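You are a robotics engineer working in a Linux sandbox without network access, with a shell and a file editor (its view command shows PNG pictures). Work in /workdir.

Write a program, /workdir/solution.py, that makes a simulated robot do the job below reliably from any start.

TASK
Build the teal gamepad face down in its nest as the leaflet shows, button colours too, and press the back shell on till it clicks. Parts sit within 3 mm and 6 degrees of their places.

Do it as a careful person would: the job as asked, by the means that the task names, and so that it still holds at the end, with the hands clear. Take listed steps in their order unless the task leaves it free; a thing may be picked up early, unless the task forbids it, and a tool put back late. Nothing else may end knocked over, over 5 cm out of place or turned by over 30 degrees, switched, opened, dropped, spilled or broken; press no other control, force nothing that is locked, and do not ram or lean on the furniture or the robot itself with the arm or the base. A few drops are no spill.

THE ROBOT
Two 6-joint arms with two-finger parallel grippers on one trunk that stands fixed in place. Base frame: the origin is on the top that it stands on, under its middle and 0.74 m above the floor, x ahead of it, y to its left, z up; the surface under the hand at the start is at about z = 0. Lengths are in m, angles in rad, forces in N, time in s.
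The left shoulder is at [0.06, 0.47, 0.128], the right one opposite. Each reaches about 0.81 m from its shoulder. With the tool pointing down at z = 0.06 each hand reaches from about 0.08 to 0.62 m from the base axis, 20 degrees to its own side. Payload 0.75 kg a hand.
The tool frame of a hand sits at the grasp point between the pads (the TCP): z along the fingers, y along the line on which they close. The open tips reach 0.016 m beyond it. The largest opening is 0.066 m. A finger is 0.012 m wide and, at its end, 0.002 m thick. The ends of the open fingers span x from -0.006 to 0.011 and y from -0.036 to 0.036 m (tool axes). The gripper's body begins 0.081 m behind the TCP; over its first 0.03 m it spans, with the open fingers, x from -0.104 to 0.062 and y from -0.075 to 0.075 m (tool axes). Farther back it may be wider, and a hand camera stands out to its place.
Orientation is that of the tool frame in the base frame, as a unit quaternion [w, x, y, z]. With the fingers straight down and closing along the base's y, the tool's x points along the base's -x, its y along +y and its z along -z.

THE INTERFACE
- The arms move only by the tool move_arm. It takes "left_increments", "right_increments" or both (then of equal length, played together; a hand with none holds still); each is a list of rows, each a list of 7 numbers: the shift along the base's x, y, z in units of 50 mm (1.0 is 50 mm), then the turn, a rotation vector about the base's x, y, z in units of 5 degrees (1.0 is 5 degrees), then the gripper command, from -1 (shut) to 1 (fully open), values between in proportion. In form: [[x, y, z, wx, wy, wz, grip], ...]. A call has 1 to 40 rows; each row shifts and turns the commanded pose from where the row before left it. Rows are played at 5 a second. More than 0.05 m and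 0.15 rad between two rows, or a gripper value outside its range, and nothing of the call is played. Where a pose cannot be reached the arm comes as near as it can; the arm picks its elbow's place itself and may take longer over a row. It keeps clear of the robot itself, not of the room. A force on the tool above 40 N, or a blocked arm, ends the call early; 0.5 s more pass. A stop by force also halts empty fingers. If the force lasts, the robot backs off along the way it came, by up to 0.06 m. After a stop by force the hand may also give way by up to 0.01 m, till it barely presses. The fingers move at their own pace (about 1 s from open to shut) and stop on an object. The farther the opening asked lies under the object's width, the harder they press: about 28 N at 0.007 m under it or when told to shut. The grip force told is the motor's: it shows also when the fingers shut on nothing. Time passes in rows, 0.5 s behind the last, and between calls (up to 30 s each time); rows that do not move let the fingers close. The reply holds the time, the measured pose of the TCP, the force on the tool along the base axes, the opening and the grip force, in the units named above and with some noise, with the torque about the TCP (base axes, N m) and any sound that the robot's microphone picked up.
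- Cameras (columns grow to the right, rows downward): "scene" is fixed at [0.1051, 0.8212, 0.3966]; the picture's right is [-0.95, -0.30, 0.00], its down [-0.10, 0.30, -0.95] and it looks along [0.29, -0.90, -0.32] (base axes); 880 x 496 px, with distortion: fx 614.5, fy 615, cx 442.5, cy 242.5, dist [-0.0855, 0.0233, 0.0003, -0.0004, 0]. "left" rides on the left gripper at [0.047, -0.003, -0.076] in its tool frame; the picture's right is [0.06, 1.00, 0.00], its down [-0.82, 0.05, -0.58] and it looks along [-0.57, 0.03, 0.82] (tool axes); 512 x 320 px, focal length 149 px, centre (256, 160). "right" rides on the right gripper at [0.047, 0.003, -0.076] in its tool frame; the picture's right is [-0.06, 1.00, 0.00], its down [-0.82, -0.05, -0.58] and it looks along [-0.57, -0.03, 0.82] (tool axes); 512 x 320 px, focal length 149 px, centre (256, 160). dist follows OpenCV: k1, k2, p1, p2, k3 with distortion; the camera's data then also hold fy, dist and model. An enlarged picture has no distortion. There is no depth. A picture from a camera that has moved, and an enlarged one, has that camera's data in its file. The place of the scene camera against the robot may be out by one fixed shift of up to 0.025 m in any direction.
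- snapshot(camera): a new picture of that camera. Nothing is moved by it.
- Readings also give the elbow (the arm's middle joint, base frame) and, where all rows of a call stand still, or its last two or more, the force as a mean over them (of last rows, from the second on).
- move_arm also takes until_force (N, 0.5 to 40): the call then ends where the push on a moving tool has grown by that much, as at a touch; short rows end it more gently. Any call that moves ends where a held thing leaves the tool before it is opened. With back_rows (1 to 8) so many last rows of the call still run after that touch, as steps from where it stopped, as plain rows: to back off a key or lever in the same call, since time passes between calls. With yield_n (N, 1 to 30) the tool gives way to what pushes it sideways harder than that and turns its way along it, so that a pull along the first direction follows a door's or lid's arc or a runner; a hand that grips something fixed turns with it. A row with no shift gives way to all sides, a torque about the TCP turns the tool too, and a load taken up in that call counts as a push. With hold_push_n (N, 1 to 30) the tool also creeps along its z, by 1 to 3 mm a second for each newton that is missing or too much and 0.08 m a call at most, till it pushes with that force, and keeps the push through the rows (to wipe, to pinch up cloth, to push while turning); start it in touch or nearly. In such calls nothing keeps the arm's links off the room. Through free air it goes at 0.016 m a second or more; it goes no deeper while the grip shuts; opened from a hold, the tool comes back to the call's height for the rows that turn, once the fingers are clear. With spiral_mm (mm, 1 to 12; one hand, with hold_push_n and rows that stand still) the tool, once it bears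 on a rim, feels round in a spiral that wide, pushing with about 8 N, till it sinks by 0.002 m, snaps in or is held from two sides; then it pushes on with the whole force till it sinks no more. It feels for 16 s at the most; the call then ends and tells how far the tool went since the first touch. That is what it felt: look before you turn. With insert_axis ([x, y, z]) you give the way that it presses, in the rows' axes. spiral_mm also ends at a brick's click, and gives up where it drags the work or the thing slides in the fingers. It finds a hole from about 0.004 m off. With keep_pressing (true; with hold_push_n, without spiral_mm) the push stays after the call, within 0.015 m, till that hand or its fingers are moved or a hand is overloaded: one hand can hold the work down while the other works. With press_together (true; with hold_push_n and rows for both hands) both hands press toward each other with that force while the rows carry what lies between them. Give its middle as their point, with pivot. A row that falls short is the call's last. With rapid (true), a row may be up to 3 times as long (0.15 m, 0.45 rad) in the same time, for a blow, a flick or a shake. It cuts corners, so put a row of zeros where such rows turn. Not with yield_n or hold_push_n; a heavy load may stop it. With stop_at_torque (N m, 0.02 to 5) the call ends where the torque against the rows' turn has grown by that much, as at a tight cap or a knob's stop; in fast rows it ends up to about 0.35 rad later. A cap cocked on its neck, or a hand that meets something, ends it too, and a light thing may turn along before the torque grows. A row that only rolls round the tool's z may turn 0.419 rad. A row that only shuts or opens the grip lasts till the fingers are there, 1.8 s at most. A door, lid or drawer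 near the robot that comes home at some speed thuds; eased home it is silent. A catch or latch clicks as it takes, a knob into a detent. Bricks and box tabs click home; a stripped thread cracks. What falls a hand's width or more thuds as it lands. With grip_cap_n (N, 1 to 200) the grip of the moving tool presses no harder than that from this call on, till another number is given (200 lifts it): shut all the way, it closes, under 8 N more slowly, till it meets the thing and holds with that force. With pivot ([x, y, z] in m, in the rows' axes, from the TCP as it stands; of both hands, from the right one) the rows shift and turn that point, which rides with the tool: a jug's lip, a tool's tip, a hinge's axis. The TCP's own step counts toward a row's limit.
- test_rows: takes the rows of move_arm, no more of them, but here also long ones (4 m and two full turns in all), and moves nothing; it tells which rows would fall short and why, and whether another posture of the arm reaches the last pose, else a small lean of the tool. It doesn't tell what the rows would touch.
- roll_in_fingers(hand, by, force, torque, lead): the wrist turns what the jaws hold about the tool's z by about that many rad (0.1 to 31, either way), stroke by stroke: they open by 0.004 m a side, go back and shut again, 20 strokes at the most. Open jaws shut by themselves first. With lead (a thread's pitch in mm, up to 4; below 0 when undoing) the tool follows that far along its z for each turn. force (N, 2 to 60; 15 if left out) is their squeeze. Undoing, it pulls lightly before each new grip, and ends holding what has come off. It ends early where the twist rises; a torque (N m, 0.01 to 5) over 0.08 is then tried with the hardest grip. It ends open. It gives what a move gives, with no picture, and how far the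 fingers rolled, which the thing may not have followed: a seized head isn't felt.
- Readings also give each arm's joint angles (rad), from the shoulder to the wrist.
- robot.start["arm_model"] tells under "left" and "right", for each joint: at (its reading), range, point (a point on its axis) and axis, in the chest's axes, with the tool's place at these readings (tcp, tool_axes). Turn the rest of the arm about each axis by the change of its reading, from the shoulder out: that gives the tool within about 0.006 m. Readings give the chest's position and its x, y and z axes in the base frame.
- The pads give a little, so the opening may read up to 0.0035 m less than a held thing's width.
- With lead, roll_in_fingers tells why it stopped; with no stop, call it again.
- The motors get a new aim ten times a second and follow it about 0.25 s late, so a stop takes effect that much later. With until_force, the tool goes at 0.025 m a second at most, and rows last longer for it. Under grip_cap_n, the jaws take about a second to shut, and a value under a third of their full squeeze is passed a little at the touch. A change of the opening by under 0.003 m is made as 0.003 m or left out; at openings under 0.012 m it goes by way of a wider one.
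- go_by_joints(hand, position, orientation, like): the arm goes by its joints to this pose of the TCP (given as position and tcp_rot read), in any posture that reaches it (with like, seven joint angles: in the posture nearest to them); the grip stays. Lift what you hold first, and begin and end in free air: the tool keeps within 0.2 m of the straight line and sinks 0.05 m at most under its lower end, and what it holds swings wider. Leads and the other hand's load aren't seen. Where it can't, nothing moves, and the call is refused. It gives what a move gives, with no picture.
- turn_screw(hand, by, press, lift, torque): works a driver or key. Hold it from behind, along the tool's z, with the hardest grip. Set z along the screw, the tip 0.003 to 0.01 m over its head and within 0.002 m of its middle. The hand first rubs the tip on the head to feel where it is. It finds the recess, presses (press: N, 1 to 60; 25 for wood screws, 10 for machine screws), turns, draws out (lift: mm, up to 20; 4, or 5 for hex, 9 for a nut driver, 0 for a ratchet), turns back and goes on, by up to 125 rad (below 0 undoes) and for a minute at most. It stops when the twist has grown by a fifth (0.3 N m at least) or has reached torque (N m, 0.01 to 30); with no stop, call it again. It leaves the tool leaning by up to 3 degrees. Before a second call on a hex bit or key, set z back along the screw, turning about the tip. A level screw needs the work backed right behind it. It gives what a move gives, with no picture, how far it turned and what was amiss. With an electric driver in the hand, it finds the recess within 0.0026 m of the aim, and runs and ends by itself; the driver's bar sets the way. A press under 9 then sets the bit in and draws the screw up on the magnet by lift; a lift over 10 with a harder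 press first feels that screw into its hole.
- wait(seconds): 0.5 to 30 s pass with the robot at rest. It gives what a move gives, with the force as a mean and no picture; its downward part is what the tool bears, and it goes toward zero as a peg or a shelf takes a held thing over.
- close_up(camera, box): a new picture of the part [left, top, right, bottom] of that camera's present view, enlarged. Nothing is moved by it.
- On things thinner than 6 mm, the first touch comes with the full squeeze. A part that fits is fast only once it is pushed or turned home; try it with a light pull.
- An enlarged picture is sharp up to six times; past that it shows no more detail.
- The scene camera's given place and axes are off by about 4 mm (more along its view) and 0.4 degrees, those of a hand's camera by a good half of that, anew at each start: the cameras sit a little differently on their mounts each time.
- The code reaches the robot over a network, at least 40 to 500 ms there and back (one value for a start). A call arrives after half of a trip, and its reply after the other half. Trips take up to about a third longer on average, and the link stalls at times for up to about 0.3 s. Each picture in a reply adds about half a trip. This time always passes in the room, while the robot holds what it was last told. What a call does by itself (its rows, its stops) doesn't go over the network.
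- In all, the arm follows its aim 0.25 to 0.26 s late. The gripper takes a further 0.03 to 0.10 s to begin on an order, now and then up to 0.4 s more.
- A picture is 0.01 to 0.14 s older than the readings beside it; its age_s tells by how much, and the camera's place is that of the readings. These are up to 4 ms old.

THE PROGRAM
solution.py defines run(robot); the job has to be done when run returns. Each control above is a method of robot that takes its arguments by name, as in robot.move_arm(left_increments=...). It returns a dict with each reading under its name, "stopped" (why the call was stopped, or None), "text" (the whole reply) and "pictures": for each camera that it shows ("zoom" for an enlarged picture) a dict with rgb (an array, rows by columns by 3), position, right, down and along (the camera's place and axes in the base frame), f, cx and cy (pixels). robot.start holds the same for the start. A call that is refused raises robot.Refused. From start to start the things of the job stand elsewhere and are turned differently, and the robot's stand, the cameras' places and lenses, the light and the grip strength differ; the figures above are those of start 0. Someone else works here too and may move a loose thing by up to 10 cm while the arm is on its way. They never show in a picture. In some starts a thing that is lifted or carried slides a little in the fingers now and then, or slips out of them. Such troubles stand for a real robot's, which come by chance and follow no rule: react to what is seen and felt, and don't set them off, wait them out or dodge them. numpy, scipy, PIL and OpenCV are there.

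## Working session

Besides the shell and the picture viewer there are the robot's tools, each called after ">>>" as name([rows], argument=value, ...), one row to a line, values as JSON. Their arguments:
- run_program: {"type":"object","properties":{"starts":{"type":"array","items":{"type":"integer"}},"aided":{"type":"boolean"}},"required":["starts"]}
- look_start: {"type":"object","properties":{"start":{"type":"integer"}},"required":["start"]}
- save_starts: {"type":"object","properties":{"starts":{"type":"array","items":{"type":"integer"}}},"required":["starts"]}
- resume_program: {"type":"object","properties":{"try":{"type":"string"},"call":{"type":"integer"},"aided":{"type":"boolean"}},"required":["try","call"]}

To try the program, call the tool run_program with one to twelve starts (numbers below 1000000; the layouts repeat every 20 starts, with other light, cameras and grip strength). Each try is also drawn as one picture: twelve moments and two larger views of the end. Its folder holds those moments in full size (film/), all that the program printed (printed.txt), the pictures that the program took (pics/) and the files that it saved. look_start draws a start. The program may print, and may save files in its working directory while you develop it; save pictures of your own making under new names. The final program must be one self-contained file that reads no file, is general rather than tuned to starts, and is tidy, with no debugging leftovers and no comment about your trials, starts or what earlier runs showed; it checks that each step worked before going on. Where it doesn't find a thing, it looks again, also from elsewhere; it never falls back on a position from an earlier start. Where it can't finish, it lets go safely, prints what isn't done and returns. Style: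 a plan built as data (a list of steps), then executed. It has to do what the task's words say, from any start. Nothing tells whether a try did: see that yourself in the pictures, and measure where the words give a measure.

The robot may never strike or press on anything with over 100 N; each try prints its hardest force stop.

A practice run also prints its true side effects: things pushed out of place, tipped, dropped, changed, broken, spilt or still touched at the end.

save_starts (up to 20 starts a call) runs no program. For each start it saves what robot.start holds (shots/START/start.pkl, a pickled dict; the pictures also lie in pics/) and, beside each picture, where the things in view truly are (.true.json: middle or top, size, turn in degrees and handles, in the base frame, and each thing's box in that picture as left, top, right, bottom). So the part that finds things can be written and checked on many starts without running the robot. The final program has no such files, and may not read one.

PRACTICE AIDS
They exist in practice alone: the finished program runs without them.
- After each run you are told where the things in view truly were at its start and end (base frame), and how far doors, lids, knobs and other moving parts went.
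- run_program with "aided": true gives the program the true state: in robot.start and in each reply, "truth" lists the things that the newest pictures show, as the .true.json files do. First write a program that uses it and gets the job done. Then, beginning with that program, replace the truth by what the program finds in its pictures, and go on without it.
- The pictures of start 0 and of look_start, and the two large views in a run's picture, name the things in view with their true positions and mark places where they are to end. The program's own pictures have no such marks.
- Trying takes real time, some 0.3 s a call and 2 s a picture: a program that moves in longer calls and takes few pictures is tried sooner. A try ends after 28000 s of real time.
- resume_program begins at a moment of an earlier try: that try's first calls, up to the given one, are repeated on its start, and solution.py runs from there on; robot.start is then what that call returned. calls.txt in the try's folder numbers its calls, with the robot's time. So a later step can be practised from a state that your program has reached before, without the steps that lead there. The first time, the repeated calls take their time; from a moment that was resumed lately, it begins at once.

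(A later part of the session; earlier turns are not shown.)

```bash
cd /workdir; cat src/p5_planning.py
```

```text
# ----------------------------------------------------------------------------- planning

@lru_cache(None)
def hand_points(opening):
    """Points on the fingers, and on the underside of the rest of the hand."""
    backs = (0, 1, 2, 3.5, 5, 7, 9, 12, 15, 19, 24, 30, 37, 45)
    rings = np.concatenate([finger_points(opening, side, backs) for side in (1, -1)])
    fingers = [rings + share * (np.roll(rings, 1, 1) - rings) for share in np.arange(6) / 6]
    across = np.linspace(-1, 1, 11) * (opening / 2 + 28)
    body = [grid(np.linspace(-23, 24, 5), across, -50), grid(np.linspace(-29, 30, 6), across, -62),
            grid(np.linspace(-30, 30, 6), np.linspace(-78, 78, 14), -94),
            grid(np.linspace(-122, -35, 8), np.linspace(-45, 45, 8), -110),
            grid(np.linspace(30, 60, 4), np.linspace(-16, 16, 4), -86),
            np.c_[circle(55, corners=12), np.full(12, -200)]]
    return np.reshape(fingers, (-1, 3)), np.vstack(body)


class Terrain:
    """The height of everything on the bench, on a 1 mm grid, also widened by each margin."""
    CORNER, SHAPE, WIDEST_MARGIN = np.array([-80, -620]), (880, 1240), 12

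    def __init__(self, things, layer=0):
        heights = np.full(self.SHAPE, layer, np.float32)
        for solids, pose in things:
            back = inv(pose)
            for solid in solids:
                cells = self.cells(apply(pose, solid.points))
                rows, columns = np.mgrid[tuple(map(slice, cells.min(0), cells.max(0) + 1))]
                above = np.stack([rows + self.CORNER[0], columns + self.CORNER[1], 0 * rows + 1000], -1)
                enter, leave = solid.span(apply(back, above), -back[:3, 2])
                heights[rows, columns] = np.maximum(heights[rows, columns], np.where(enter < leave, 1000 - enter, 0))
        self.maps = [heights]
        for margin in range(self.WIDEST_MARGIN):
            shape = cv2.MORPH_CROSS if margin % 2 else cv2.MORPH_RECT
            self.maps.append(cv2.dilate(self.maps[-1], cv2.getStructuringElement(shape, (3, 3))))

    def cells(self, points):
        return np.clip(np.round(points[..., :2] - self.CORNER), 0, np.array(self.SHAPE) - 1).astype(int)

    def height(self, points, margin=0):
        cells = self.cells(points)
        return self.maps[margin][cells[..., 0], cells[..., 1]]

    def room(self, poses, points, headroom):
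        """For each pose, the margin by which its points clear everything; -1 if they don't."""
        placed = points @ poses[..., :3, :3].swapaxes(-1, -2) + poses[..., None, :3, 3]
        cells = self.cells(placed)
        flat = cells[..., 0] * self.SHAPE[1] + cells[..., 1]
        return sum((placed[..., 2] > heights.take(flat) + min(margin, headroom) * 0.5).all(-1)
                   for margin, heights in enumerate(self.maps)) - 1

    def clearance(self, hands, opening):
        fingers, body = hand_points(round(opening))
        return np.minimum(self.room(hands, fingers, 1), 2 * self.room(hands, body, 12) - 12)


def free_room(arm, hands, terrain):
    """For each pose, the margin by which the hand and its load stay clear."""
    opening = max(arm.grip, arm.opening)
    points = [hand_points(round(opening))[0], hand_points(round(arm.opening))[0]]
    if arm.load:
        points.append(apply(arm.load.held, arm.load.part.model.surface))
    return np.minimum(terrain.clearance(hands, opening), terrain.room(hands, np.vstack(points), 12))


def choose_route(arm, goal, terrain):
    """Poses between which straight ways take the hand up, across and down to the goal.

    Where the trunk is in the way, the crossing is made farther ahead.
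    """
    start, options = arm.pose, []
    for ahead, height in product((0, 70), (0, 55, 65, 80, 100, 130, 165, 200)):
        first, last = (raised(end, max(0, height - end[2, 3])) for end in (start, goal))
        tops = arm.within_reach(pose_of(np.outer((0, ahead, ahead, 0), X)) @ [first, first, last, last])
        crossing = np.concatenate([arm.line(*ends, 6) for ends in zip(tops, tops[1:])])
        rooms = free_room(arm, raised(crossing, -SAG), terrain)
        options.append((rooms, tops))
        if rooms.min() >= 10:
            break
    rooms, tops = max(options, key=lambda option: option[0].min() + option[0].mean() / 20)
    if rooms.min() < min(2, rooms[0], rooms[-1]):
        raise Trouble(f"no free way for the {arm.side} hand")
    stops = [start]
    for stop in (*tops, goal):
        if norm(gap(stop, stops[-1]) * [1, 1, 1, 99, 99, 99]) > 1:
            stops.append(stop)
    return stops


def choose_viewpoint(arm, point, distance, slant, bearing, terrain):
    """A pose from which the camera sees the point from this far, and its cost.

    The line of sight should be `slant` degrees off the vertical and, if given, run along `bearing`.
    """
    azimuth, lean, aside = (a.ravel() for a in np.meshgrid(np.arange(-180, 180, 15), np.arange(-50, 31, 5), (6, 13, 20)))
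    hands = hand_pose((0, 0, 0), azimuth, lean)
    sights = -(hands @ turned(Y, -aside))[:, :3, 2]
    hands[:, :3, 3] = point + distance * sights - hands[:, :3, :3] @ arm.mount[:3, 3]
    angles = arm.chain.inverse(hands) - arm.offsets
    if bearing is None:
        astray = abs(aside - lean - slant)
    else:
        astray = np.degrees(np.arccos(np.clip(sights @ (turned(Z, bearing) @ turned(Y, -slant))[:3, 2], -1, 1)))
    cost = astray / 12 + abs(aside - 13) / 20 + abs(lean) / 60
    cost += (abs(angles - arm.angles) * [1, 1, 0.5, 0.4, 0.4, 0.4]).sum(1)
    line = point + sights[:, None] * np.arange(16, 90, 4)[:, None]
    cost += 3 * (line[..., 2] < terrain.height(line, 4)).any(1)
    usable = np.flatnonzero(arm.chain.allows(angles) & (hands[:, 2, 3] > 52))
    usable = usable[terrain.clearance(hands[usable], WIDEST) >= 10]
    if not len(usable):
        return None, np.inf
    best = usable[cost[usable].argmin()]
    return hands[best], cost[best]


def fit_arms(arms, sightings, shell):
    """Find each arm's joint offsets from views of the front shell; gives the shell's pose.

    A sighting is an arm, its read joint angles and the shell's pose as its camera saw it.
    """
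    floor = pose_of(FLOOR * Z)
    spreads = np.r_[0.25, 0.25, 0.5, np.radians([0.25, 0.25, 0.1])]
    expected = np.r_[300, 300, 0.2, np.tile([0.02] * 6 + [0.004] * 3, len(arms))]

    def unpack(values):
        own = values[3:].reshape(-1, 9)
        return (moved(shell, np.r_[values[:2], 0, 0, 0, values[2]]),
                {arm: (mine[:6], pose_of(turn=mine[6:]) @ arm.mount) for arm, mine in zip(arms, own)})

    def misses(values):
        place, settings = unpack(values)
        seen = [arm.chain.forward(angles + settings[arm][0]) @ settings[arm][1] @ pose for arm, angles, pose in sightings]
        return np.concatenate([gap(pose @ floor, place @ floor) / spreads for pose in seen] + [values / expected])

    place, settings = unpack(least_squares(misses, 0 * expected, x_scale=expected, loss="soft_l1", f_scale=3).x)
    for arm in arms:
        arm.offsets, arm.mount = settings[arm]
    return place


@dataclass
class Grip:
    """A way to take a part: across `width`, with the fingertips `depth` past `place` in the part's frame.

    Without a depth, the leading corner of the fingertips comes level with `place`.
    """
    width: float
    place: tuple
    leans: tuple                # against the part's own axis: from, at best, to
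    azimuths: tuple = None      # None for a round part
    depth: float = None
    handicap: float = 0.0
    roll: float = 0.0           # 90 takes the part by its top and its underside


@dataclass(eq=False)
class Part:
    name: str
    model: Model
    grips: list
    rests: list                 # (handicap, turns) in which it may be found lying
    ways: int                   # in how many ways round it fits its seat
    entry: float                # how far above its seat it first meets the shell
    release: float = 0.0        # how far above its seat it is let go
    seat: np.ndarray = None     # in the front shell's frame
    stand: np.ndarray = None    # where it can be set down, if it doesn't stand on a flat top
    on_edge: np.ndarray = None  # how it is stood half way, when it has to be turned over
    lifted: Model = None        # its looks in the hand, if they differ
    captive: bool = False       # drawn out of its seat again, it would take the shell along
    is_lid: bool = False        # it hides all the others
    pose: np.ndarray = None     # None while it isn't known, or in a hand
    score: float = 0.0          # how well it was seen there
    last_place: np.ndarray = None
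    seated: bool = False
    doubted: bool = False       # something has fallen since it was seen in its seat
    fallen: bool = False        # it may lie anyhow and on anything
    stopovers: int = 0          # how often it has been set down to be taken anew

    def lose(self, place):
        self.pose, self.score, self.last_place = None, 0.0, place

    def seats(self, shell):
        return shell @ self.seat @ turned(Z, np.arange(self.ways) * 360 / self.ways)


def lying(tilt, headings=(0,), spins=(0,)):
    return np.array([turned(Z, heading) @ turned(Y, tilt) @ turned(Z, spin) for heading in headings for spin in spins])


@lru_cache(None)
def every_turn(ways, symmetric):
    """All turns, about 18 degrees apart, of a thing that fits so many ways round, or is alike after any half turn."""
    spins = range(0, (180 if symmetric else 360) // ways, 18)
    return np.concatenate([lying(tilt, np.arange(0, 360, 18 / max(0.05, np.sin(np.radians(tilt)))), spins)
                           for tilt in range(0, 91 if symmetric else 181, 18)])


def gamepad_parts():
    """The loose parts by name, in the order of the plan; the buttons get their seats from the leaflet."""
    def every(step, end=360):
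        return range(0, end, step)

    def across(widths, place, leans):
        return [Grip(width, place, leans, azimuths) for width, azimuths in zip(widths, ((90, 270), (0, 180)))]

    button_grips = [Grip(14, (0, 0, 11), (-120, -5, 120), depth=2.5), Grip(14, (0, 0, 10), (-20, 0, 20), handicap=4),
                    Grip(11, (0, 0, 4), (120, 180, 240), depth=2)]
    button_rests = [(0, lying(0)), (0.03, lying(79, every(15))), (0.05, lying(180))]
    parts = [Part(f"{colour} button", button_model(colour), button_grips, button_rests, 24, STEM_LENGTH, 5)
             for colour in BUTTON_COLOURS]
    cross_grips = [Grip(30, (0, 0, 11), (-45, -15, -15), depth=2.5), Grip(30, (0, 0, 10), (-20, -15, -10), handicap=4)]
    parts.append(Part("cross", cross_model(False), cross_grips, [(0, lying(0))], 4, STEM_LENGTH, 3.5,
                      pose_of((*CROSS_HOLE, FLOOR - STEM_LENGTH)), lifted=cross_model(True)))
    pad, pad_grips = pad_model(), [Grip(35, (0, 0, 0.3), (-35, 5, 35)), Grip(35, (0, 0, 2.7), (125, 180, 235))]
    parts += [Part(f"{side} pad", pad, pad_grips, [(0, lying(0))], 24, 4.5, 0.5, pose_of((*centre, FLOOR + 4)))
              for side, centre in (("left", CLUSTER), ("right", CROSS_HOLE))]
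    motor, motor_grips = motor_model(), [Grip(22, (0, 0, 12), (-120, 5, 120), depth=2.5)]
    motor_rests = [(0, lying(0, every(15)))] + [(0.03, lying(90, [heading], every(45))) for heading in every(30)]
    parts += [Part(f"{side} motor", motor, motor_grips, motor_rests, 1, 6, 0.5, pose_of((*cup, FLOOR)))
              for side, cup in zip(("left", "right"), CUPS)]
    board_grips = across((34.8, 54.8), (-4.5, 0, 2.3), (-60, 0, 60))
    board_grips.append(Grip(57, (-11, 0, -23), (100, 180, 260), (0, 180), depth=3))
    board_rests = [(abs(tilt) / 4000, lying(tilt, every(8))) for tilt in (0, 43, 55, -66, -80)]
    parts.append(Part("main board", main_board_model(), board_grips, board_rests, 1, 7.5, 0, pose_of((-6, 0, PCB_SEAT)),
                      stand=pose_of((80, -185, STAND_TOP)), on_edge=turned(Y, -85), captive=True))
    battery_grips = across((30, 50), (0, 0, 4.6), (-180, 0, 175))
    battery_grips.append(Grip(9, (0, 0, 4.5), (-180, 0, 175), (0, 180), depth=0, roll=90))
    parts.append(Part("battery", battery_model(), battery_grips, [(0, lying(0, every(6, 180)))], 1, 4, 0,
                      pose_of((-10.5, 0, PCB_SEAT + PCB_THICK))))
    parts.append(Part("back shell", back_shell_model(), across((58.3,), (-5, 0, 1.5), (-40, 0, 40)),
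                      [(0, lying(0, every(6)))], 1, TAB_TOP - LID_SEAT, 0, pose_of(LID_SEAT * Z), is_lid=True))
    return {part.name: part for part in parts}


def level(pose):
    """The pose on the bench's top that has the same place and heading."""
    return pose_of(pose[:3, 3] * (X + Y)) @ turned(Z, heading_of(pose[:3, 0]))


def resting(model, poses, places):
    """The poses, shifted so that the model's middle is over each place and its lowest point level with it."""
    poses = np.array(np.broadcast_arrays(poses, pose_of(places))[0])
    turns = poses[..., :3, :3]
    poses[..., :3, 3] = places - (turns @ model.middle) * (X + Y)
    poses[..., 2, 3] -= (turns[..., 2, :] @ model.points.T).min(-1)
    return poses


@dataclass
class Hold:
    """A planned grasp of a part by an arm."""
    arm: Arm
    grasp: np.ndarray           # the hand in the part's frame
    width: float
    opening: float              # of the fingers, while they come down around the part
    cost: float = 0.0


@dataclass
class Transfer:
    """One carry of a part, to its seat or to a stopover on the bench."""
    part: Part
    hold: Hold = None
    target: np.ndarray = None   # where the part is let go
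    cost: float = np.inf
    final: bool = False
    held: np.ndarray = None     # the part in the hand's frame, as last measured


def clears_bench(hands):
    """Whether the gripper's body stays off a flat top; it bulges more on the side away from its camera."""
    return (hands[..., 2, 2] < -0.54) & (hands[..., 2, 0] < 0.65)


def strain(arm, hands):
    """How awkward poses of the hand are for the arm; infinite where it cannot work."""
    angles = arm.chain.inverse(hands) - arm.offsets
    lean = 180 - tilt_of(hands)
    cost = (lean / 32) ** 2 + 20 * hands[..., 2, 1] ** 2 + 5 * np.maximum(0, 0.95 - angles[..., 2]) + abs(angles[..., 5]) / 4
    return np.where(arm.chain.allows(angles) & arm.reaches(raised(hands, 30)), cost, np.inf)


def tightness(clearance):
    return np.where(clearance < 0, np.inf, 5 / (1 + np.maximum(clearance, 0)) ** 1.3)


def grasps_of(grip, pose, step=1):
    """The hand's poses in the frame of a part that lies in this pose, and their costs."""
    least, best, most = grip.leans
    azimuths = grip.azimuths or heading_of(pose[2, :3]) * (tilt_of(pose) > 20) + np.arange(0, 360, 15 * step)
    azimuth, lean = (a.ravel() for a in np.meshgrid(azimuths, np.arange(least, most + 1, 5 * step)))
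    grasps = pose_of(grip.place) @ turned(X, grip.roll) @ hand_pose((0, 0, 0), azimuth, lean)
    if grip.depth is None:
        corner = 4.6 * grasps[:, :3, 0] * np.sign(grasps[:, 2:3, 0] * grasps[:, 2:3, 2])
        slanting = np.clip(4 * abs(grasps[:, 2:3, 0]) - 1.7, 0, 1)      # then that corner alone holds the part
        grasps[:, :3, 3] -= corner * (Z + slanting * (X + Y))
    else:
        grasps = grasps @ pose_of(grip.depth * Z)
    return grasps, grip.handicap + np.minimum(((lean - best) / 28) ** 2, 4)


def holds_on(part, arm, terrain):
    """The ways in which this arm can take the part where it lies."""
    holds = []
    for grip in part.grips:
        grasps, costs = grasps_of(grip, part.pose)
        costs = np.where(clears_bench(part.pose @ grasps), costs + strain(arm, part.pose @ grasps), np.inf)
        grasps, costs = grasps[costs < 20], costs[costs < 20]
        if len(grasps):
            openings = np.minimum(grip.width + np.array([12, 8, 5]), WIDEST)
            extra = np.array([tightness(terrain.clearance(part.pose @ grasps, opening)) + 0.5 * k
                              for k, opening in enumerate(openings)])
            holds += [Hold(arm, grasp, grip.width, openings[k], cost)
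                      for cost, grasp, k in zip(costs + extra.min(0), grasps, extra.argmin(0)) if cost < np.inf]
    return holds


def best_transfer(part, holds, targets_for, terrain):
    """The cheapest pair of a hold and a target; `targets_for` gives a grasp's targets and their costs."""
    best = Transfer(part)
    for hold in sorted(holds, key=lambda hold: hold.cost):
        targets, costs = targets_for(hold.grasp)
        if hold.cost + np.min(costs, initial=np.inf) >= best.cost:
            continue
        hands = targets @ hold.grasp
        costs = hold.cost + costs + strain(hold.arm, hands)
        order = [k for k in np.argsort(costs)[:30] if costs[k] < best.cost]
        if order:
            costs = costs[order] + tightness(terrain.clearance(hands[order], min(hold.width + 5, WIDEST)))
            if costs.min() < best.cost:
                best = Transfer(part, hold, targets[order[costs.argmin()]], costs.min())
    return best


def seating_cost(part, grasp):
    """A part is set in less surely by a hand that leans far, or whose camera can't see how a small part leans."""
    blind = np.clip(grasp[..., 2, 0] * 12, 0, 3) * (part.model.radius < 20)
    return np.where(clears_bench(grasp), (np.maximum(0, 180 - tilt_of(grasp) - 20) / 8) ** 2 + blind, np.inf)


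def onward_costs(part, arms, starts, seats, terrain):
    """What it would cost to take the part from each start to its seat, or else to stand it up elsewhere."""
    costs = np.full(len(starts), np.inf)
    for arm, grip in product(arms, part.grips if len(starts) else []):
        grasps, own = grasps_of(grip, starts[0], 1 if grip.azimuths else 2)
        goal = part.on_edge if part.on_edge is not None and tilt_of(starts[0]) > 110 else np.eye(4)
        usable = clears_bench(goal @ grasps) & clears_bench(starts[0] @ grasps)
        grasps, own = grasps[usable], own[usable]
        if len(grasps):
            hands = seats[::max(1, len(seats) // 12), None] @ grasps
            at_seat = np.minimum(strain(arm, hands) + seating_cost(part, grasps), 12)
            at_seat[at_seat < 12] += tightness(terrain.clearance(hands[at_seat < 12], min(grip.width + 5, WIDEST)))
            own = own + np.minimum(at_seat.min(0), 12)
            good = np.argsort(own)[:48]
            totals = strain(arm, starts[:, None] @ grasps[good]) + own[good]
            best = good[totals.argmin(1)]
            costs = np.minimum(costs, totals.min(1) + tightness(terrain.clearance(starts @ grasps[best], min(grip.width + 8, WIDEST))))
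    return costs


def righted(model, grasp):
    """The most upright poses, over a top at z = 0, in which a hand can let go of a part; and their costs.

    From there the part tips the rest of the way by itself. It may be held a little high, so that the hand can lean far.
    """
    leans, rolls = (a.ravel() for a in np.meshgrid(np.arange(-70, 51, 5), (0, -25, 25)))
    poses = resting(model, turned(X, rolls) @ hand_pose((0, 0, 0), 0, leans) @ inv(grasp), np.zeros(3))
    hands = poses @ grasp
    lifts = np.maximum(0, 9 - hands[:, 2, 3] - (hands[:, 2, :3] @ hand_points(WIDEST)[1].T).min(1))
    costs = np.maximum(tilt_of(poses) / 8, tilt_of(poses) - 63) + lifts / 4 + abs(rolls) / 10 + 50 * (lifts > 22)
    return [(poses[k], lifts[k], costs[k]) for k in np.argsort(costs)[:3]]


def stopovers(part, arms, bench, terrain):
    """For best_transfer: the ways to set a part down where either arm can take it anew."""
    places = grid(range(150, 460, 15), range(-300, 301, 15))
    far = np.max([np.linalg.norm(places - arm.chain.shoulder, axis=1) for arm in arms], axis=0)
    places = places[np.argsort(far + 3 * np.maximum(0, 200 - places[:, 0]))]

    def fitting(pose, step, among):
        """For each place and heading: the part resting there in this attitude, and whether it has a flat top to itself."""
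        poses = resting(part.model, turned(Z, np.arange(0, 360, step)) @ pose, np.zeros(3))
        outlines = (part.model.footing @ poses[:, :3, :3].swapaxes(1, 2) + poses[:, None, :3, 3]) + among[:, None, None]
        grounds = terrain.height(outlines).min(-1)
        free = (terrain.height(outlines, 12).max(-1) < grounds + 0.5) & (grounds < BOARD_TOP + 1)
        return pose_of(among[:, None] + grounds[..., None] * Z) @ poses, free

    def spread(pose, step, among=places):
        poses, free = fitting(pose, step, among)
        chosen = np.flatnonzero(free.any(1))[:42:3]
        return poses[chosen][free[chosen]]

    roomy = places[fitting(bench.shell, 15, places)[1].any(1)][:42]
    groups = [(spread(bench.shell, 15) if part.stand is None else bench.shell @ part.stand @ turned(Z, [0, 180]), 0)]
    tilt = 0 if part.pose is None else tilt_of(part.pose)
    if tilt > 30:
        groups.append((spread(part.pose, 30), 12))
    if tilt > 110 and part.on_edge is not None:
        groups.append((spread(part.on_edge, 15), 0))
    seats = raised(part.seats(bench.shell), part.release)
    targets = np.concatenate([group for group, _ in groups])
    costs = np.concatenate([onward_costs(part, arms, group, seats, terrain) + extra for group, extra in groups])

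    def targets_for(grasp):
        """Besides those, any part can be let go as nearly upright as the hand can hold it."""
        options = [(targets, np.where(clears_bench(targets @ grasp), costs, np.inf))]
        for pose, lift, cost in righted(part.model, grasp):
            anywhere = raised(spread(pose, 30, roomy), lift)
            options.append((anywhere, np.full(len(anywhere), 41 + cost)))
        return map(np.concatenate, zip(*options))

    return targets_for


def plan_transfer(part, holds, arms, bench):
    """The part's next carry: straight to its seat, unless a stopover is much cheaper."""
    terrain, reluctance = bench.terrain(without=part), 2.5 + 4 * part.stopovers
    seats = raised(part.seats(bench.shell), part.release)
    must_wait = part.is_lid and any(other.doubted for other in bench.parts.values())
    best = best_transfer(part, [] if must_wait else holds, lambda grasp: (seats, seating_cost(part, grasp)), terrain)
    best.final = True
    if best.cost > reluctance + 2:
        relay = best_transfer(part, holds, stopovers(part, arms, bench, terrain), terrain)
        best = relay if relay.cost + reluctance < best.cost else best
    if best.hold is None:
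        raise Trouble(f"neither hand can take the {part.name} on from where it is")
    return best


def plan_set_down(load, arms, bench):
    """Where to let go of a part as it is held now, from as little height as can be."""
    terrain = bench.terrain()
    hold = replace(load.hold, grasp=inv(load.held))
    targets, costs = stopovers(load.part, arms, bench, terrain)(hold.grasp)
    for drop in (0, 3, 8, 20):
        relay = best_transfer(load.part, [hold], lambda grasp: (raised(targets, drop), costs), terrain)
        if relay.hold is not None:
            return relay.target
    pose = hold.arm.pose @ load.held        # with no free place in reach, it is lowered where it is
    points = apply(pose, load.part.model.surface)
    return raised(pose, (terrain.height(points) - points[:, 2]).max())
```

```bash
cd /workdir; cat src/p6_bench.py
```

```text
# -------------------------------------------------------------------------------- bench

SURE, DOUBTFUL = 0.7, 0.5       # scores of a fit


class Bench:
    """What is known of the things on the bench, and how to find them in a view."""

    def __init__(self):
        self.shell_model, self.leaflet_model = front_shell_model(), leaflet_model()
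        self.shell_fittings, self.board_fittings, self.stand = shell_fittings(), board_fittings(), leaflet_stand()
        self.pole = [prism(circle(60, corners=12), 0, 600)]
        self.shell = None           # the pose of the front shell and its work board
        self.leaflet = None
        self.parts = gamepad_parts()

    def things(self, without=None):
        """(solids, pose) of everything whose place is known."""
        things = [(self.pole, np.eye(4)), (self.shell_model.solids + self.shell_fittings + self.board_fittings, self.shell)]
        if self.leaflet is not None:
            things.append((self.stand, self.leaflet))
        return things + [self.body_of(part) for part in self.parts.values() if part is not without and part.pose is not None]

    def body_of(self, part):
        return part.model.solids, self.shell @ part.seat if part.seated else part.pose

    def nest(self):
        """The fixed things that stand high enough to hide a part."""
        tall = [solid for solid in self.board_fittings if solid.points[:, 2].max() > FLOOR]
        return [(self.shell_model.solids + self.shell_fittings + tall, self.shell)]

    def terrain(self, without=None, layer=0):
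        """The heights of the things; a layer stands for what may lie about unseen."""
        if self.shell is None:
            return Terrain([(self.pole + [prism(rectangle(400, 600, (400, 0)), 0, 90)], np.eye(4))])
        things = self.things(without)
        if self.leaflet is None:
            things.append(([Solid(np.vstack([grid((135, 400), (-350, 350)), grid((235, 400), (-350, 350), 270)]))], self.shell))
        return Terrain(things, layer)

    def ground(self, point):
        """The height of the flat top under a point."""
        tops = [solid for solid in self.board_fittings + self.shell_model.solids if solid.points[:, 2].max() <= FLOOR]
        spans = [solid.span(apply(inv(self.shell), point * (X + Y)), Z) for solid in tops]
        return max([0] + [leave for enter, leave in spans if enter < leave])

    def slopes(self, point, radius):
        """How a thing of this size may be tipped there: not at all, or outward over the work board's edge."""
        yield np.eye(4)
        local = apply(inv(self.shell), point)[:2]
        beyond = abs(local) - BOARD_HALF
        if abs(beyond.max()) < radius + 3:
            outward = self.shell[:3, beyond.argmax()] * np.sign(local[beyond.argmax()])
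            yield turned(np.cross(Z, outward), min(26, 390 / radius))

    def spot_shell(self, view):
        """The best fit of the front shell anywhere in a view."""
        def guesses_at(pixel):
            return [(0, resting(self.shell_model, lying(0, range(0, 360, 6)), view.point_at(pixel, FLOOR) - 3 * Z))]

        return best_of(detect(self.shell_model, view, guesses_at, (20, 20, 20), 5))

    def closed(self):
        """Whether the back shell lies on the front shell and hides it."""
        lid = self.parts["back shell"].pose
        return lid is not None and norm(gap(lid, self.shell)[:2]) < 60

    def on_shell(self, part):
        """Whether a loose part reaches over the front shell's floor."""
        floor = Terrain([(self.shell_model.solids, self.shell)])
        return bool((floor.height(apply(part.pose, part.model.footing)) > 0).any())

    def exposed(self, part):
        """Whether a part in its seat has no other one over its middle."""
        others = Terrain([self.body_of(other) for other in self.parts.values() if other.seated and other is not part])
        middle = apply(self.shell @ part.seat, part.model.middle)
        return others.height(middle) < middle[2]

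    def shell_view(self, view, load=()):
        """The view with all that may hide the front shell's edges."""
        seated = [self.body_of(part) for part in self.parts.values() if part.seated]
        return view.among([(self.shell_fittings, self.shell), *seated, *load])

    def part_view(self, view, part):
        """The view with all that may hide this part."""
        others = [other for other in self.parts.values() if other.pose is not None and other is not part]
        return view.among(self.nest() + [self.body_of(other) for other in others if other.seated or other.model.radius > 50])

    def lookalikes(self, part, view):
        """A mask of the pixels where the shell, or a part in it, shows this part's colour."""
        things = [(self.shell_model.colour, self.shell_model.solids + self.shell_fittings, self.shell)]
        things += [(other.model.colour, *self.body_of(other)) for other in self.parts.values() if other.seated]
        mask, spare = view.ignored, min(25, 2.5 * view.scale_at(apply(self.shell, RIM * Z)))
        for colour, solids, pose in things:
            if colour == part.model.colour:
                mask = mask | widened(view.silhouette(solids, pose), spare)
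            elif mask.any():
                mask = mask & widened(view.silhouette(solids, pose, whole=True) == 0, spare)
        return mask

    def spot_leaflet(self, view):
        """The best fit of the leaflet in a view, standing behind the work board and facing it."""
        upright = self.shell @ LEAFLET_LEAN
        spot = apply(upright, self.leaflet_model.spot)

        def guesses_at(pixel):
            place = view.point_at(pixel, spot[2])
            return [(0, [pose_of(place - spot) @ upright])] if apply(inv(self.shell), place)[0] > 150 else []

        return best_of(detect(self.leaflet_model, view, guesses_at, (15, 15, 3), (0.7, 1, 4)))

    def read_colours(self, view):
        """Which colour the leaflet shows at each button hole; None if that can't be made out."""
        shifts = grid(np.arange(-12, 13), np.arange(-12, 13))
        seen = {}
        for colour in BUTTON_COLOURS:
            likeness = view.likeness(self.parts[f"{colour} button"].model)
            likeness = cv2.GaussianBlur(likeness, (0, 0), 1.5 * view.scale_at(apply(self.leaflet, DIAMOND)))
            for hole, spot in DIAMOND_SPOTS.items():
                pixels = view.project(apply(self.leaflet, DIAMOND + shifts + (*spot, 0)))
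                seen[hole, colour] = view.sample(pixels[None], image=likeness)[0]
        ranked = sorted((np.min([seen[pair] for pair in zip(DIAMOND_SPOTS, order)], axis=0).max(), order)
                        for order in permutations(BUTTON_COLOURS))
        (second, _), (best, order) = ranked[-2:]
        return dict(zip(DIAMOND_SPOTS, order)) if best > 0.2 and best > second + 0.5 else None

    def spot(self, part, view):
        """Fits of a part's model in a view, the best first."""
        model = part.model
        stand = [(self.stand, self.leaflet)] if self.leaflet is not None else []
        twins = [self.body_of(other)[1] for other in self.parts.values() if other.seated and other.model is model]

        def grounds(pixel, height):
            """The heights on which the part might stand, if its coloured middle is that much above them."""
            for top in {self.ground(view.point_at(pixel, height + top)) for top in (BOARD_TOP, PEDESTAL_TOP, FLOOR)}:
                if abs(self.ground(view.point_at(pixel, height + top)) - top) < 7:
                    yield top
            seat = apply(self.shell @ part.seat, model.points[:, 2].min() * Z)
            for top in seat[2] + np.array([0, 0.5, 1]) * part.entry:
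                if norm((view.point_at(pixel, height + top) - seat)[:2]) < 8 + model.radius / 2:
                    yield top

        def guesses_at(pixel):
            place = view.point_at(pixel, BOARD_TOP + model.spot[2] - model.points[:, 2].min())
            if place[0] < 50 or abs(apply(inv(self.shell), place)[1]) > 420 or view.blocked(place[None], stand)[0]:
                return
            for (handicap, turns), slope in product(part.rests, self.slopes(place, model.radius)):
                poses = resting(model, slope @ turns, np.zeros(3))
                spots = poses[:, :3, :3] @ model.spot + poses[:, :3, 3]
                height = spots[:, 2].mean()
                for top in [0] if tilt_of(slope) else grounds(pixel, height):
                    yield handicap, pose_of((view.point_at(pixel, height + top) - spots) * (X + Y) + top * Z) @ poses

        def landings_at(pixel):
            """The part in every turn that isn't edge-on, moved along the line of sight till it lands."""
            poses, heights = every_turn(part.ways, model.print_lines is not None) @ pose_of(-model.spot), RIM
            poses = poses[abs(poses[:, :3, 2] @ unit(view.point_at(pixel, 0) - view.camera[:3, 3])) > 0.45]
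            points = model.surface @ poses[:, :3, :3].swapaxes(1, 2) + poses[:, None, :3, 3]
            for _ in range(3):
                placed = points + view.point_at(pixel, heights)[..., None, :]
                heights = heights + np.percentile(terrain.height(placed) - placed[..., 2], 96, axis=1)[:, None]
            return pose_of(view.point_at(pixel, heights)) @ poses

        view = self.part_view(view, part)
        view.ignored = self.lookalikes(part, view)
        terrain = self.terrain(without=part) if part.fallen else None
        fits = detect(model, view, guesses_at, shift=(8, 8, max(3, model.radius / 8)), turn=(8, 8, 12),
                      lean=min(20, 330 / model.radius), landings_at=landings_at if part.fallen else None)
        return [fit for fit in fits
                if all(norm((apply(fit.pose, model.middle) - apply(twin, model.middle))[:2]) > 7 for twin in twins)]

    def kinds(self):
        """One loose part of each model."""
        return {part.model: part for part in self.parts.values() if not part.seated}.values()

    def identify(self, part, view):
        """The part's fit about where it is thought to be; it scores nothing if a rival fits there better."""
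        def best_near(candidate, place, reach):
            fits = [fit for fit in self.spot(candidate, view) if norm(apply(fit.pose, candidate.model.middle) - place) < reach]
            return (fits or [Fit(part.pose)])[0]

        model = part.model
        fit = best_near(part, apply(part.pose, model.middle), 15 + model.radius)
        rivals = [other for other in self.kinds() if other.model is not model and other.model.radius + model.radius < 36]
        if any(best_near(rival, apply(fit.pose, model.middle), 12).score > fit.score + 0.02 for rival in rivals):
            return Fit(part.pose)
        pose = settled(model, fit, self.part_view(view, part)).pose
        pose = spun_like(pose, part.pose) if part.lifted else view.right_way_round(model, pose, part.fallen)
        return replace(fit, pose=pose)

    def misturned(self, part, view):
        """Whether a search of all its turns finds a part in its seat upside down, or turned away."""
        fit = self.identify(part, view)
        twist = np.degrees(gap(fit.pose, self.shell @ part.seat)[5])
        return fit.score > SURE and (tilt_of(fit.pose) > 90 or part.ways == 1 and abs(twist) > 8)

    def note(self, part, fit):
        """Take a fit as the place of the part or its twin, unless something was seen better."""
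        middle = apply(fit.pose, part.model.middle)

        def covers(other):
            return norm(apply(other.pose, other.model.middle) - middle) < 0.6 * min(other.model.radius, 30)

        loose = [other for other in self.parts.values() if not other.seated]
        there = [other for other in loose if other.pose is not None and covers(other)]
        twins = [other for other in loose if other.model is part.model]
        owner = min(twins, key=lambda twin: (twin not in there, twin.score))
        if all(fit.score > other.score for other in there + [owner]):
            for other in there:
                other.lose(middle)
            owner.pose, owner.score = fit.pose, fit.score

    def scan(self, view):
        """Note every loose part that the view shows."""
        for part in self.kinds():
            for fit in self.spot(part, view):
                if fit.score > DOUBTFUL:
                    self.note(part, fit)

    def sort_twins(self):
        """Of two like parts, let the one that lies farther left be the one for the left seat."""
        for part, twin in permutations(self.parts.values(), 2):
            if twin.model is part.model and part.pose is not None and twin.pose is not None:
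                if (twin.pose[1, 3] - part.pose[1, 3]) * (part.seat[1, 3] - twin.seat[1, 3]) > 0:
                    (part.pose, part.score), (twin.pose, twin.score) = (twin.pose, twin.score), (part.pose, part.score)
```

```bash
cd /workdir; sed -n 1,290p src/p7_job.py
```

```text
# ---------------------------------------------------------------------------------- job

# Sights are (distance, slant from the vertical, bearing); a search pass adds where to look, around the nest.
CALIBRATION_SIGHTS = [(210, 30, -50), (190, 35, 20), (190, 25, -120), (170, 40, -70), (230, 30, -20), (230, 30, -90)]
SEARCH_PASSES = [((-150, -10, 125), range(-280, 281, 140), (245, 20, None)),
                 ((-200, -75, 50, 160), range(-350, 351, 140), (230, 15, 120)),
                 ((-150, -10, 125), range(-420, 421, 140), (215, 35, -90))]
INSERTION_SHIFTS = [(0, 0), (0, 0), (1.2, 0), (-1.2, 0), (0, 1.2), (0, -1.2)]
TRIES = 8


class Builder:
    """Does the steps of the plan with both arms."""

    def __init__(self, robot):
        self.robot = robot
        self.arms = [Arm(robot, side) for side in ("left", "right")]
        self.bench = Bench()
        self.parked = set()
        self.setbacks = 0           # in the present step; they make the planner try other grasps and views
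        self.chance = np.random.default_rng(0)

    def route(self, arm, goal, exact=False):
        """Move a hand to a pose by a free way; an exact one ends with a leg of its own."""
        stops = choose_route(arm, goal, self.bench.terrain(layer=45))
        legs = [arm.line(start, end, 30) for start, end in zip(stops, stops[1:])]
        if exact and len(legs) > 1:
            arm.follow(np.concatenate(legs[:-1]))
            arm.slide_to(goal, 12)
        elif legs:
            arm.follow(np.concatenate(legs))

    def park(self, arm):
        if arm not in self.parked:
            self.route(arm, hand_pose((260, 370 * arm.sign, 190), -20 * arm.sign, 0))
            self.parked.add(arm)

    def travel(self, arm, goal, exact=False):
        """Move a hand to a pose, with the other one out of its way."""
        for other in self.arms:
            if other is not arm:
                self.park(other)
        self.parked.discard(arm)
        self.route(arm, goal, exact)

    def visits(self, point, sights, arms=None):
        """Bring a camera to each sight (distance, slant, bearing) of a point that is in reach; yields its arm."""
        for distance, slant, bearing in sights:
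            if bearing is None and self.setbacks > 1:
                bearing = self.chance.uniform(-180, 180)
            terrain = self.bench.terrain()
            options = [(*choose_viewpoint(arm, point, distance, slant, bearing, terrain), arm) for arm in arms or self.arms]
            hand, _, arm = min(options, key=lambda option: option[1] + 0.5 * (option[2] in self.parked))
            if hand is not None:
                arm.grip = WIDEST
                self.travel(arm, hand)
                yield arm

    # ---- getting to know the robot and the bench

    def calibrate(self):
        """Measure each arm's camera mount and joint offsets on the front shell."""
        bench, sightings = self.bench, []
        for arm in self.arms:
            for x, y in ((270, 70), (220, 0), (330, 130), (180, 150)):
                self.travel(arm, hand_pose((x, y * arm.sign, 190), -25 * arm.sign, -10))
                fit = bench.spot_shell(arm.look(grid((0, 600), (-600, 600))))
                if fit.quality > 0.55 and self.measure_fingers(arm):
                    break
            else:
                raise Trouble(f"the {arm.side} camera does not find the front shell")
            if bench.shell is None:
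                bench.shell = level(fit.pose)
            pose, whites = fit.pose, []
            sights = [(distance, slant, bearing * arm.sign) for distance, slant, bearing in CALIBRATION_SIGHTS]
            for _ in chain([arm], self.visits(apply(bench.shell, (-22, 0, RIM)), sights, [arm])):
                view = arm.look(bench.shell_model.corners(pose, 14))
                fit = refine(bench.shell_model, pose, view, (6, 4, *FINE), belief(pose, 10, 3))
                if fit.quality > 0.6:
                    sightings.append((arm, arm.angles, inv(view.camera) @ fit.pose))
                    floor = view.sample(view.project(apply(fit.pose, grid(range(-2, 10, 2), range(-8, 9, 2), FLOOR)))[None])
                    whites.append(np.median(floor[0], 0))
                    pose = bench.shell = fit_arms(self.arms, sightings, bench.shell)
                if len(whites) == 5:
                    break
            if len(whites) < 3:
                raise Trouble(f"the {arm.side} arm could not be calibrated")
            arm.balance = 1 / np.median([white / white.mean() for white in whites], 0)

    def measure_fingers(self, arm):
        """Find where the camera sits against the fingertips."""
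        fits = []
        for opening in (54, 36):
            arm.set_grip(opening)
            view = arm.look(apply(arm.pose, grid((-16, 12), (-opening / 2 - 14, opening / 2 + 14))))
            view.camera, view.covers, view.rgb = arm.mount, [], 16 * np.sqrt(view.rgb)
            fits.append(refine(fingers_model(arm.opening), np.eye(4), view, (6, 4, 2, 1, 0.5, 0.5), belief(np.eye(4), 3, 0.2)))
        good = [gap(fit.pose, np.eye(4)) for fit in fits if fit.quality > 0.75]
        if good:
            arm.mount = inv(moved(np.eye(4), np.mean(good, 0))) @ arm.mount
        return bool(good)

    def find_leaflet(self):
        bench = self.bench
        for y in (0, -120, 120):
            for arm in self.visits(apply(bench.shell, (190, y, 45)), [(290, 45, 0), (250, 35, 20)]):
                fit = bench.spot_leaflet(arm.look(apply(bench.shell, grid((150, 240), (y - 260, y + 260), 45))))
                if fit.quality > 0.65 and fit.count > 90:
                    bench.leaflet = fit.pose
                    return
        raise Trouble("the leaflet is not to be found")

    def read_leaflet(self):
        """Give each button the hole that the leaflet shows for its colour; two views must agree."""
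        bench, readings = self.bench, []
        sights = [(250, 55, 0), (290, 60, 15), (220, 50, -15), (330, 65, 0), (190, 45, 0), (370, 65, -10)]
        for arm in self.visits(apply(bench.leaflet, DIAMOND), sights):
            colours = bench.read_colours(arm.look(apply(bench.leaflet, DIAMOND + grid((-30, 30), (-30, 30)))))
            if colours and colours in readings:
                for hole, colour in colours.items():
                    bench.parts[f"{colour} button"].seat = pose_of((*BUTTON_HOLES[hole], FLOOR - STEM_LENGTH))
                print("The leaflet shows:", colours)
                return
            readings.append(colours)
        raise Trouble("the button colours in the leaflet can't be made out")

    def search(self, wanted, near, passes):
        """Look over the bench, nearest places first, until the wanted parts have been seen well."""
        bench = self.bench
        for xs, ys, sight in passes:
            spots = list(apply(bench.shell, grid(xs, ys, 10)))
            while spots and any(part.score < SURE for part in wanted):
                near = spots.pop(int(np.argmin(np.linalg.norm((spots - near) * [1, 1.3, 0], axis=1))))
                for arm in self.visits(near, [sight]):
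                    bench.scan(arm.look(near + grid((-85, 85), (-85, 85))))

    def survey(self):
        start = [arm for arm in self.arms if arm not in self.parked][0].pose[:3, 3]
        for part in self.bench.parts.values():
            part.lose(self.bench.shell[:3, 3])
        self.search(self.bench.parts.values(), start, SEARCH_PASSES[:1])
        self.bench.sort_twins()

    def confirm(self, part):
        """Look at the part from close by; tells whether it is about where it was thought to be."""
        model = part.model
        middle, distance = apply(part.pose, model.middle), 115 + model.radius
        facing = heading_of(-part.pose[:3, 2]) if 25 < tilt_of(part.pose) < 100 else None
        slant = 55 if tilt_of(part.pose) > 60 and model.radius > 20 else 25     # a flat part is not to be seen edge-on
        best = Fit(part.pose)
        for arm in self.visits(middle, [(distance, slant, facing), (distance + 30, 5, None), (distance + 20, 35, 90)]):
            fit = self.bench.identify(part, arm.look(model.corners(part.pose, 25)))
            best = fit if fit.score > best.score else best
            if best.score > SURE + 0.15 * part.fallen:
                break
        if best.score < DOUBTFUL + 0.05:
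            part.lose(middle)
            return False
        part.pose, part.score = best.pose, best.score
        return True

    def locate(self, part):
        """See the part from close by; where it isn't there, search for it."""
        part.fallen |= self.setbacks > 2
        for search_pass in SEARCH_PASSES:
            if part.pose is not None and self.confirm(part):
                return
            self.search([part], part.last_place, [search_pass])
            part.fallen |= part.score < SURE
        if part.pose is None or not self.confirm(part):
            raise Trouble(f"the {part.name} is not to be found")

    def see_shell(self, arm, covers=()):
        """The front shell's pose as this arm finds it from where it is, or None."""
        bench = self.bench
        if bench.closed():
            return None
        view = bench.shell_view(arm.look(bench.shell_model.corners(bench.shell, 6)), covers)
        fit = track(bench.shell_model, view, belief(bench.shell, (3, 3, 1.5), (0.4, 0.4, 1.5)), 8)
        if fit.quality > 0.5 and fit.count > 40:
            bench.shell = level(fit.pose)
            return fit.pose
        return None

    def find_shell(self):
        """Look for the front shell afresh, in case that its board has been shifted."""
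        bench = self.bench
        for arm in self.visits(apply(bench.shell, (-22, 0, RIM)), [(210, 20, None), (290, 20, None)]):
            if self.see_shell(arm) is not None:
                return
            fit = bench.spot_shell(arm.look(bench.shell_model.corners(bench.shell, 110)))
            shift = gap(fit.pose, bench.shell)
            if fit.quality > 0.55 and fit.count > 150 and norm(shift[:3]) < 130 and norm(shift[3:]) < 0.6:
                bench.shell = level(fit.pose)

    # ---- handling the parts

    def approach(self, part):
        """Plan the part's carry and bring the hand over it, planning anew if it lies otherwise than thought."""
        bench, model = self.bench, part.model
        for _ in range(3):
            terrain = bench.terrain(without=part)
            holds = [replace(hold, cost=hold.cost + self.chance.uniform(0, 1.5 * self.setbacks))
                     for arm in self.arms for hold in holds_on(part, arm, terrain)]
            load = plan_transfer(part, holds, self.arms, bench)
            hand, arm = part.pose @ load.hold.grasp, load.hold.arm
            arm.grip = load.hold.opening
            height, up = apply(part.pose, model.points)[:, 2].max() + 20 - hand[2, 3], arm.upward(hand)
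            self.travel(arm, raised(hand, height, up / up[2]), exact=True)
            view = bench.part_view(arm.look(model.corners(part.pose, 10)), part)
            sway = 0.5 if abs(part.pose[2, 2]) > 0.9995 else 3
            fit = track(model, view, belief(part.pose, (4, 4, 3 if part.fallen else 1.5), (sway, sway, 3)), 7)
            if fit.quality < 0.5:
                raise Trouble(f"the {part.name} is no longer where it was")
            change, part.pose = gap(fit.pose @ load.hold.grasp, hand), fit.pose
            hand = part.pose @ load.hold.grasp
            if norm(change[:3]) < 6 and norm(change[3:]) < 0.1 and norm(gap(arm.within_reach(hand), hand)) < 1:
                return load
        raise Trouble(f"the {part.name} can't be made out well enough to take it")

    def pick(self, part):
        """Take the part up; gives the transfer that is then under way."""
        load = self.approach(part)
        hold, arm = load.hold, load.hold.arm
        hand = part.pose @ hold.grasp
        height = arm.descend(hand)
        for _ in range(2):
            if height < -1.6:       # a sticking joint has jumped
                arm.rise(10)
                height = arm.descend(hand)
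        if height > 2.5 or norm(gap(arm.pose, raised(hand, height, arm.upward(hand)))[:3]) > 3.5:
            arm.rise(25)
            raise Trouble(f"the fingers do not get around the {part.name}")
        arm.set_grip(0)
        if not arm.holds(hold.width):
            arm.set_grip(hold.opening)
            arm.rise(30)
            raise Trouble(f"the fingers missed the {part.name}")
        planned = inv(hold.grasp)
        load.held = moved(planned, gap(inv(arm.pose) @ part.pose, planned) * [1, 0, 1, 0, 1, 0])
        arm.load = load
        part.lose(hand[:3, 3])
        self.draw_out(arm, 15 + part.entry)
        if part.lifted:
            self.measure_turn(arm)
        return arm.load

    def nearby_seat(self, arm):
        """The load's seat, if the load is part way in it."""
        part, pose = arm.load.part, arm.pose @ arm.load.held
        seat = self.bench.shell @ part.seat
        seat = seat if part.captive else spun_like(seat, pose)
        offset = gap(pose, seat)
        inside = norm(offset[:2]) < 9 and offset[2] < part.entry + 3 + 7 * part.captive and norm(offset[3:]) < 0.45
        return seat if inside else None

    def captured(self, arm):
        return arm.load.part.captive and self.nearby_seat(arm) is not None

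    def draw_out(self, arm, height):
        """Lift the load. Part way in its seat it is first lined up, lest it hook the shell; a captive one stays in."""
        part, seat = arm.load.part, self.nearby_seat(arm)
        if seat is not None:
            lined_up = raised(seat, part.entry + 1) @ inv(arm.load.held)
            if part.captive or norm(gap(lined_up, arm.pose)[:2]) > 1:
                arm.slide_to(lined_up, 3)
            if part.captive:
                arm.slide_to(raised(lined_up, 4), 3)
                return
        arm.rise(height)

    def measure_load(self, arm):
        """Find how the part sits in the fingers now; gives the view, or None if it can't be made out."""
        load, model = arm.load, arm.load.part.model
        if not arm.holds(load.hold.width):
            raise Trouble(f"the {load.part.name} has left the fingers")
        view = arm.look(model.corners(arm.pose @ load.held, 9))
        hand = arm.pose
        expected = hand @ load.held
        fit = track(model, view, belief(expected, (1.5, 0.6, 1), (1, 1.5, 3), hand[:3, :3]), 3)
        if fit.quality < 0.8:
            swung = hand @ turned(Y, np.arange(-30, 31, 10)) @ load.held
            slid = track(model, view, belief(expected, (5, 0.6, 5), (2, 15, 4), hand[:3, :3]), 7, swung)
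            fit = slid if slid.quality > fit.quality + 0.12 and slid.found > 1.25 * fit.found else fit
        if fit.quality < 0.45:
            return None
        load.held = inv(hand) @ (fit.pose if load.part.ways == 1 else spun_like(fit.pose, expected))
        return view
```

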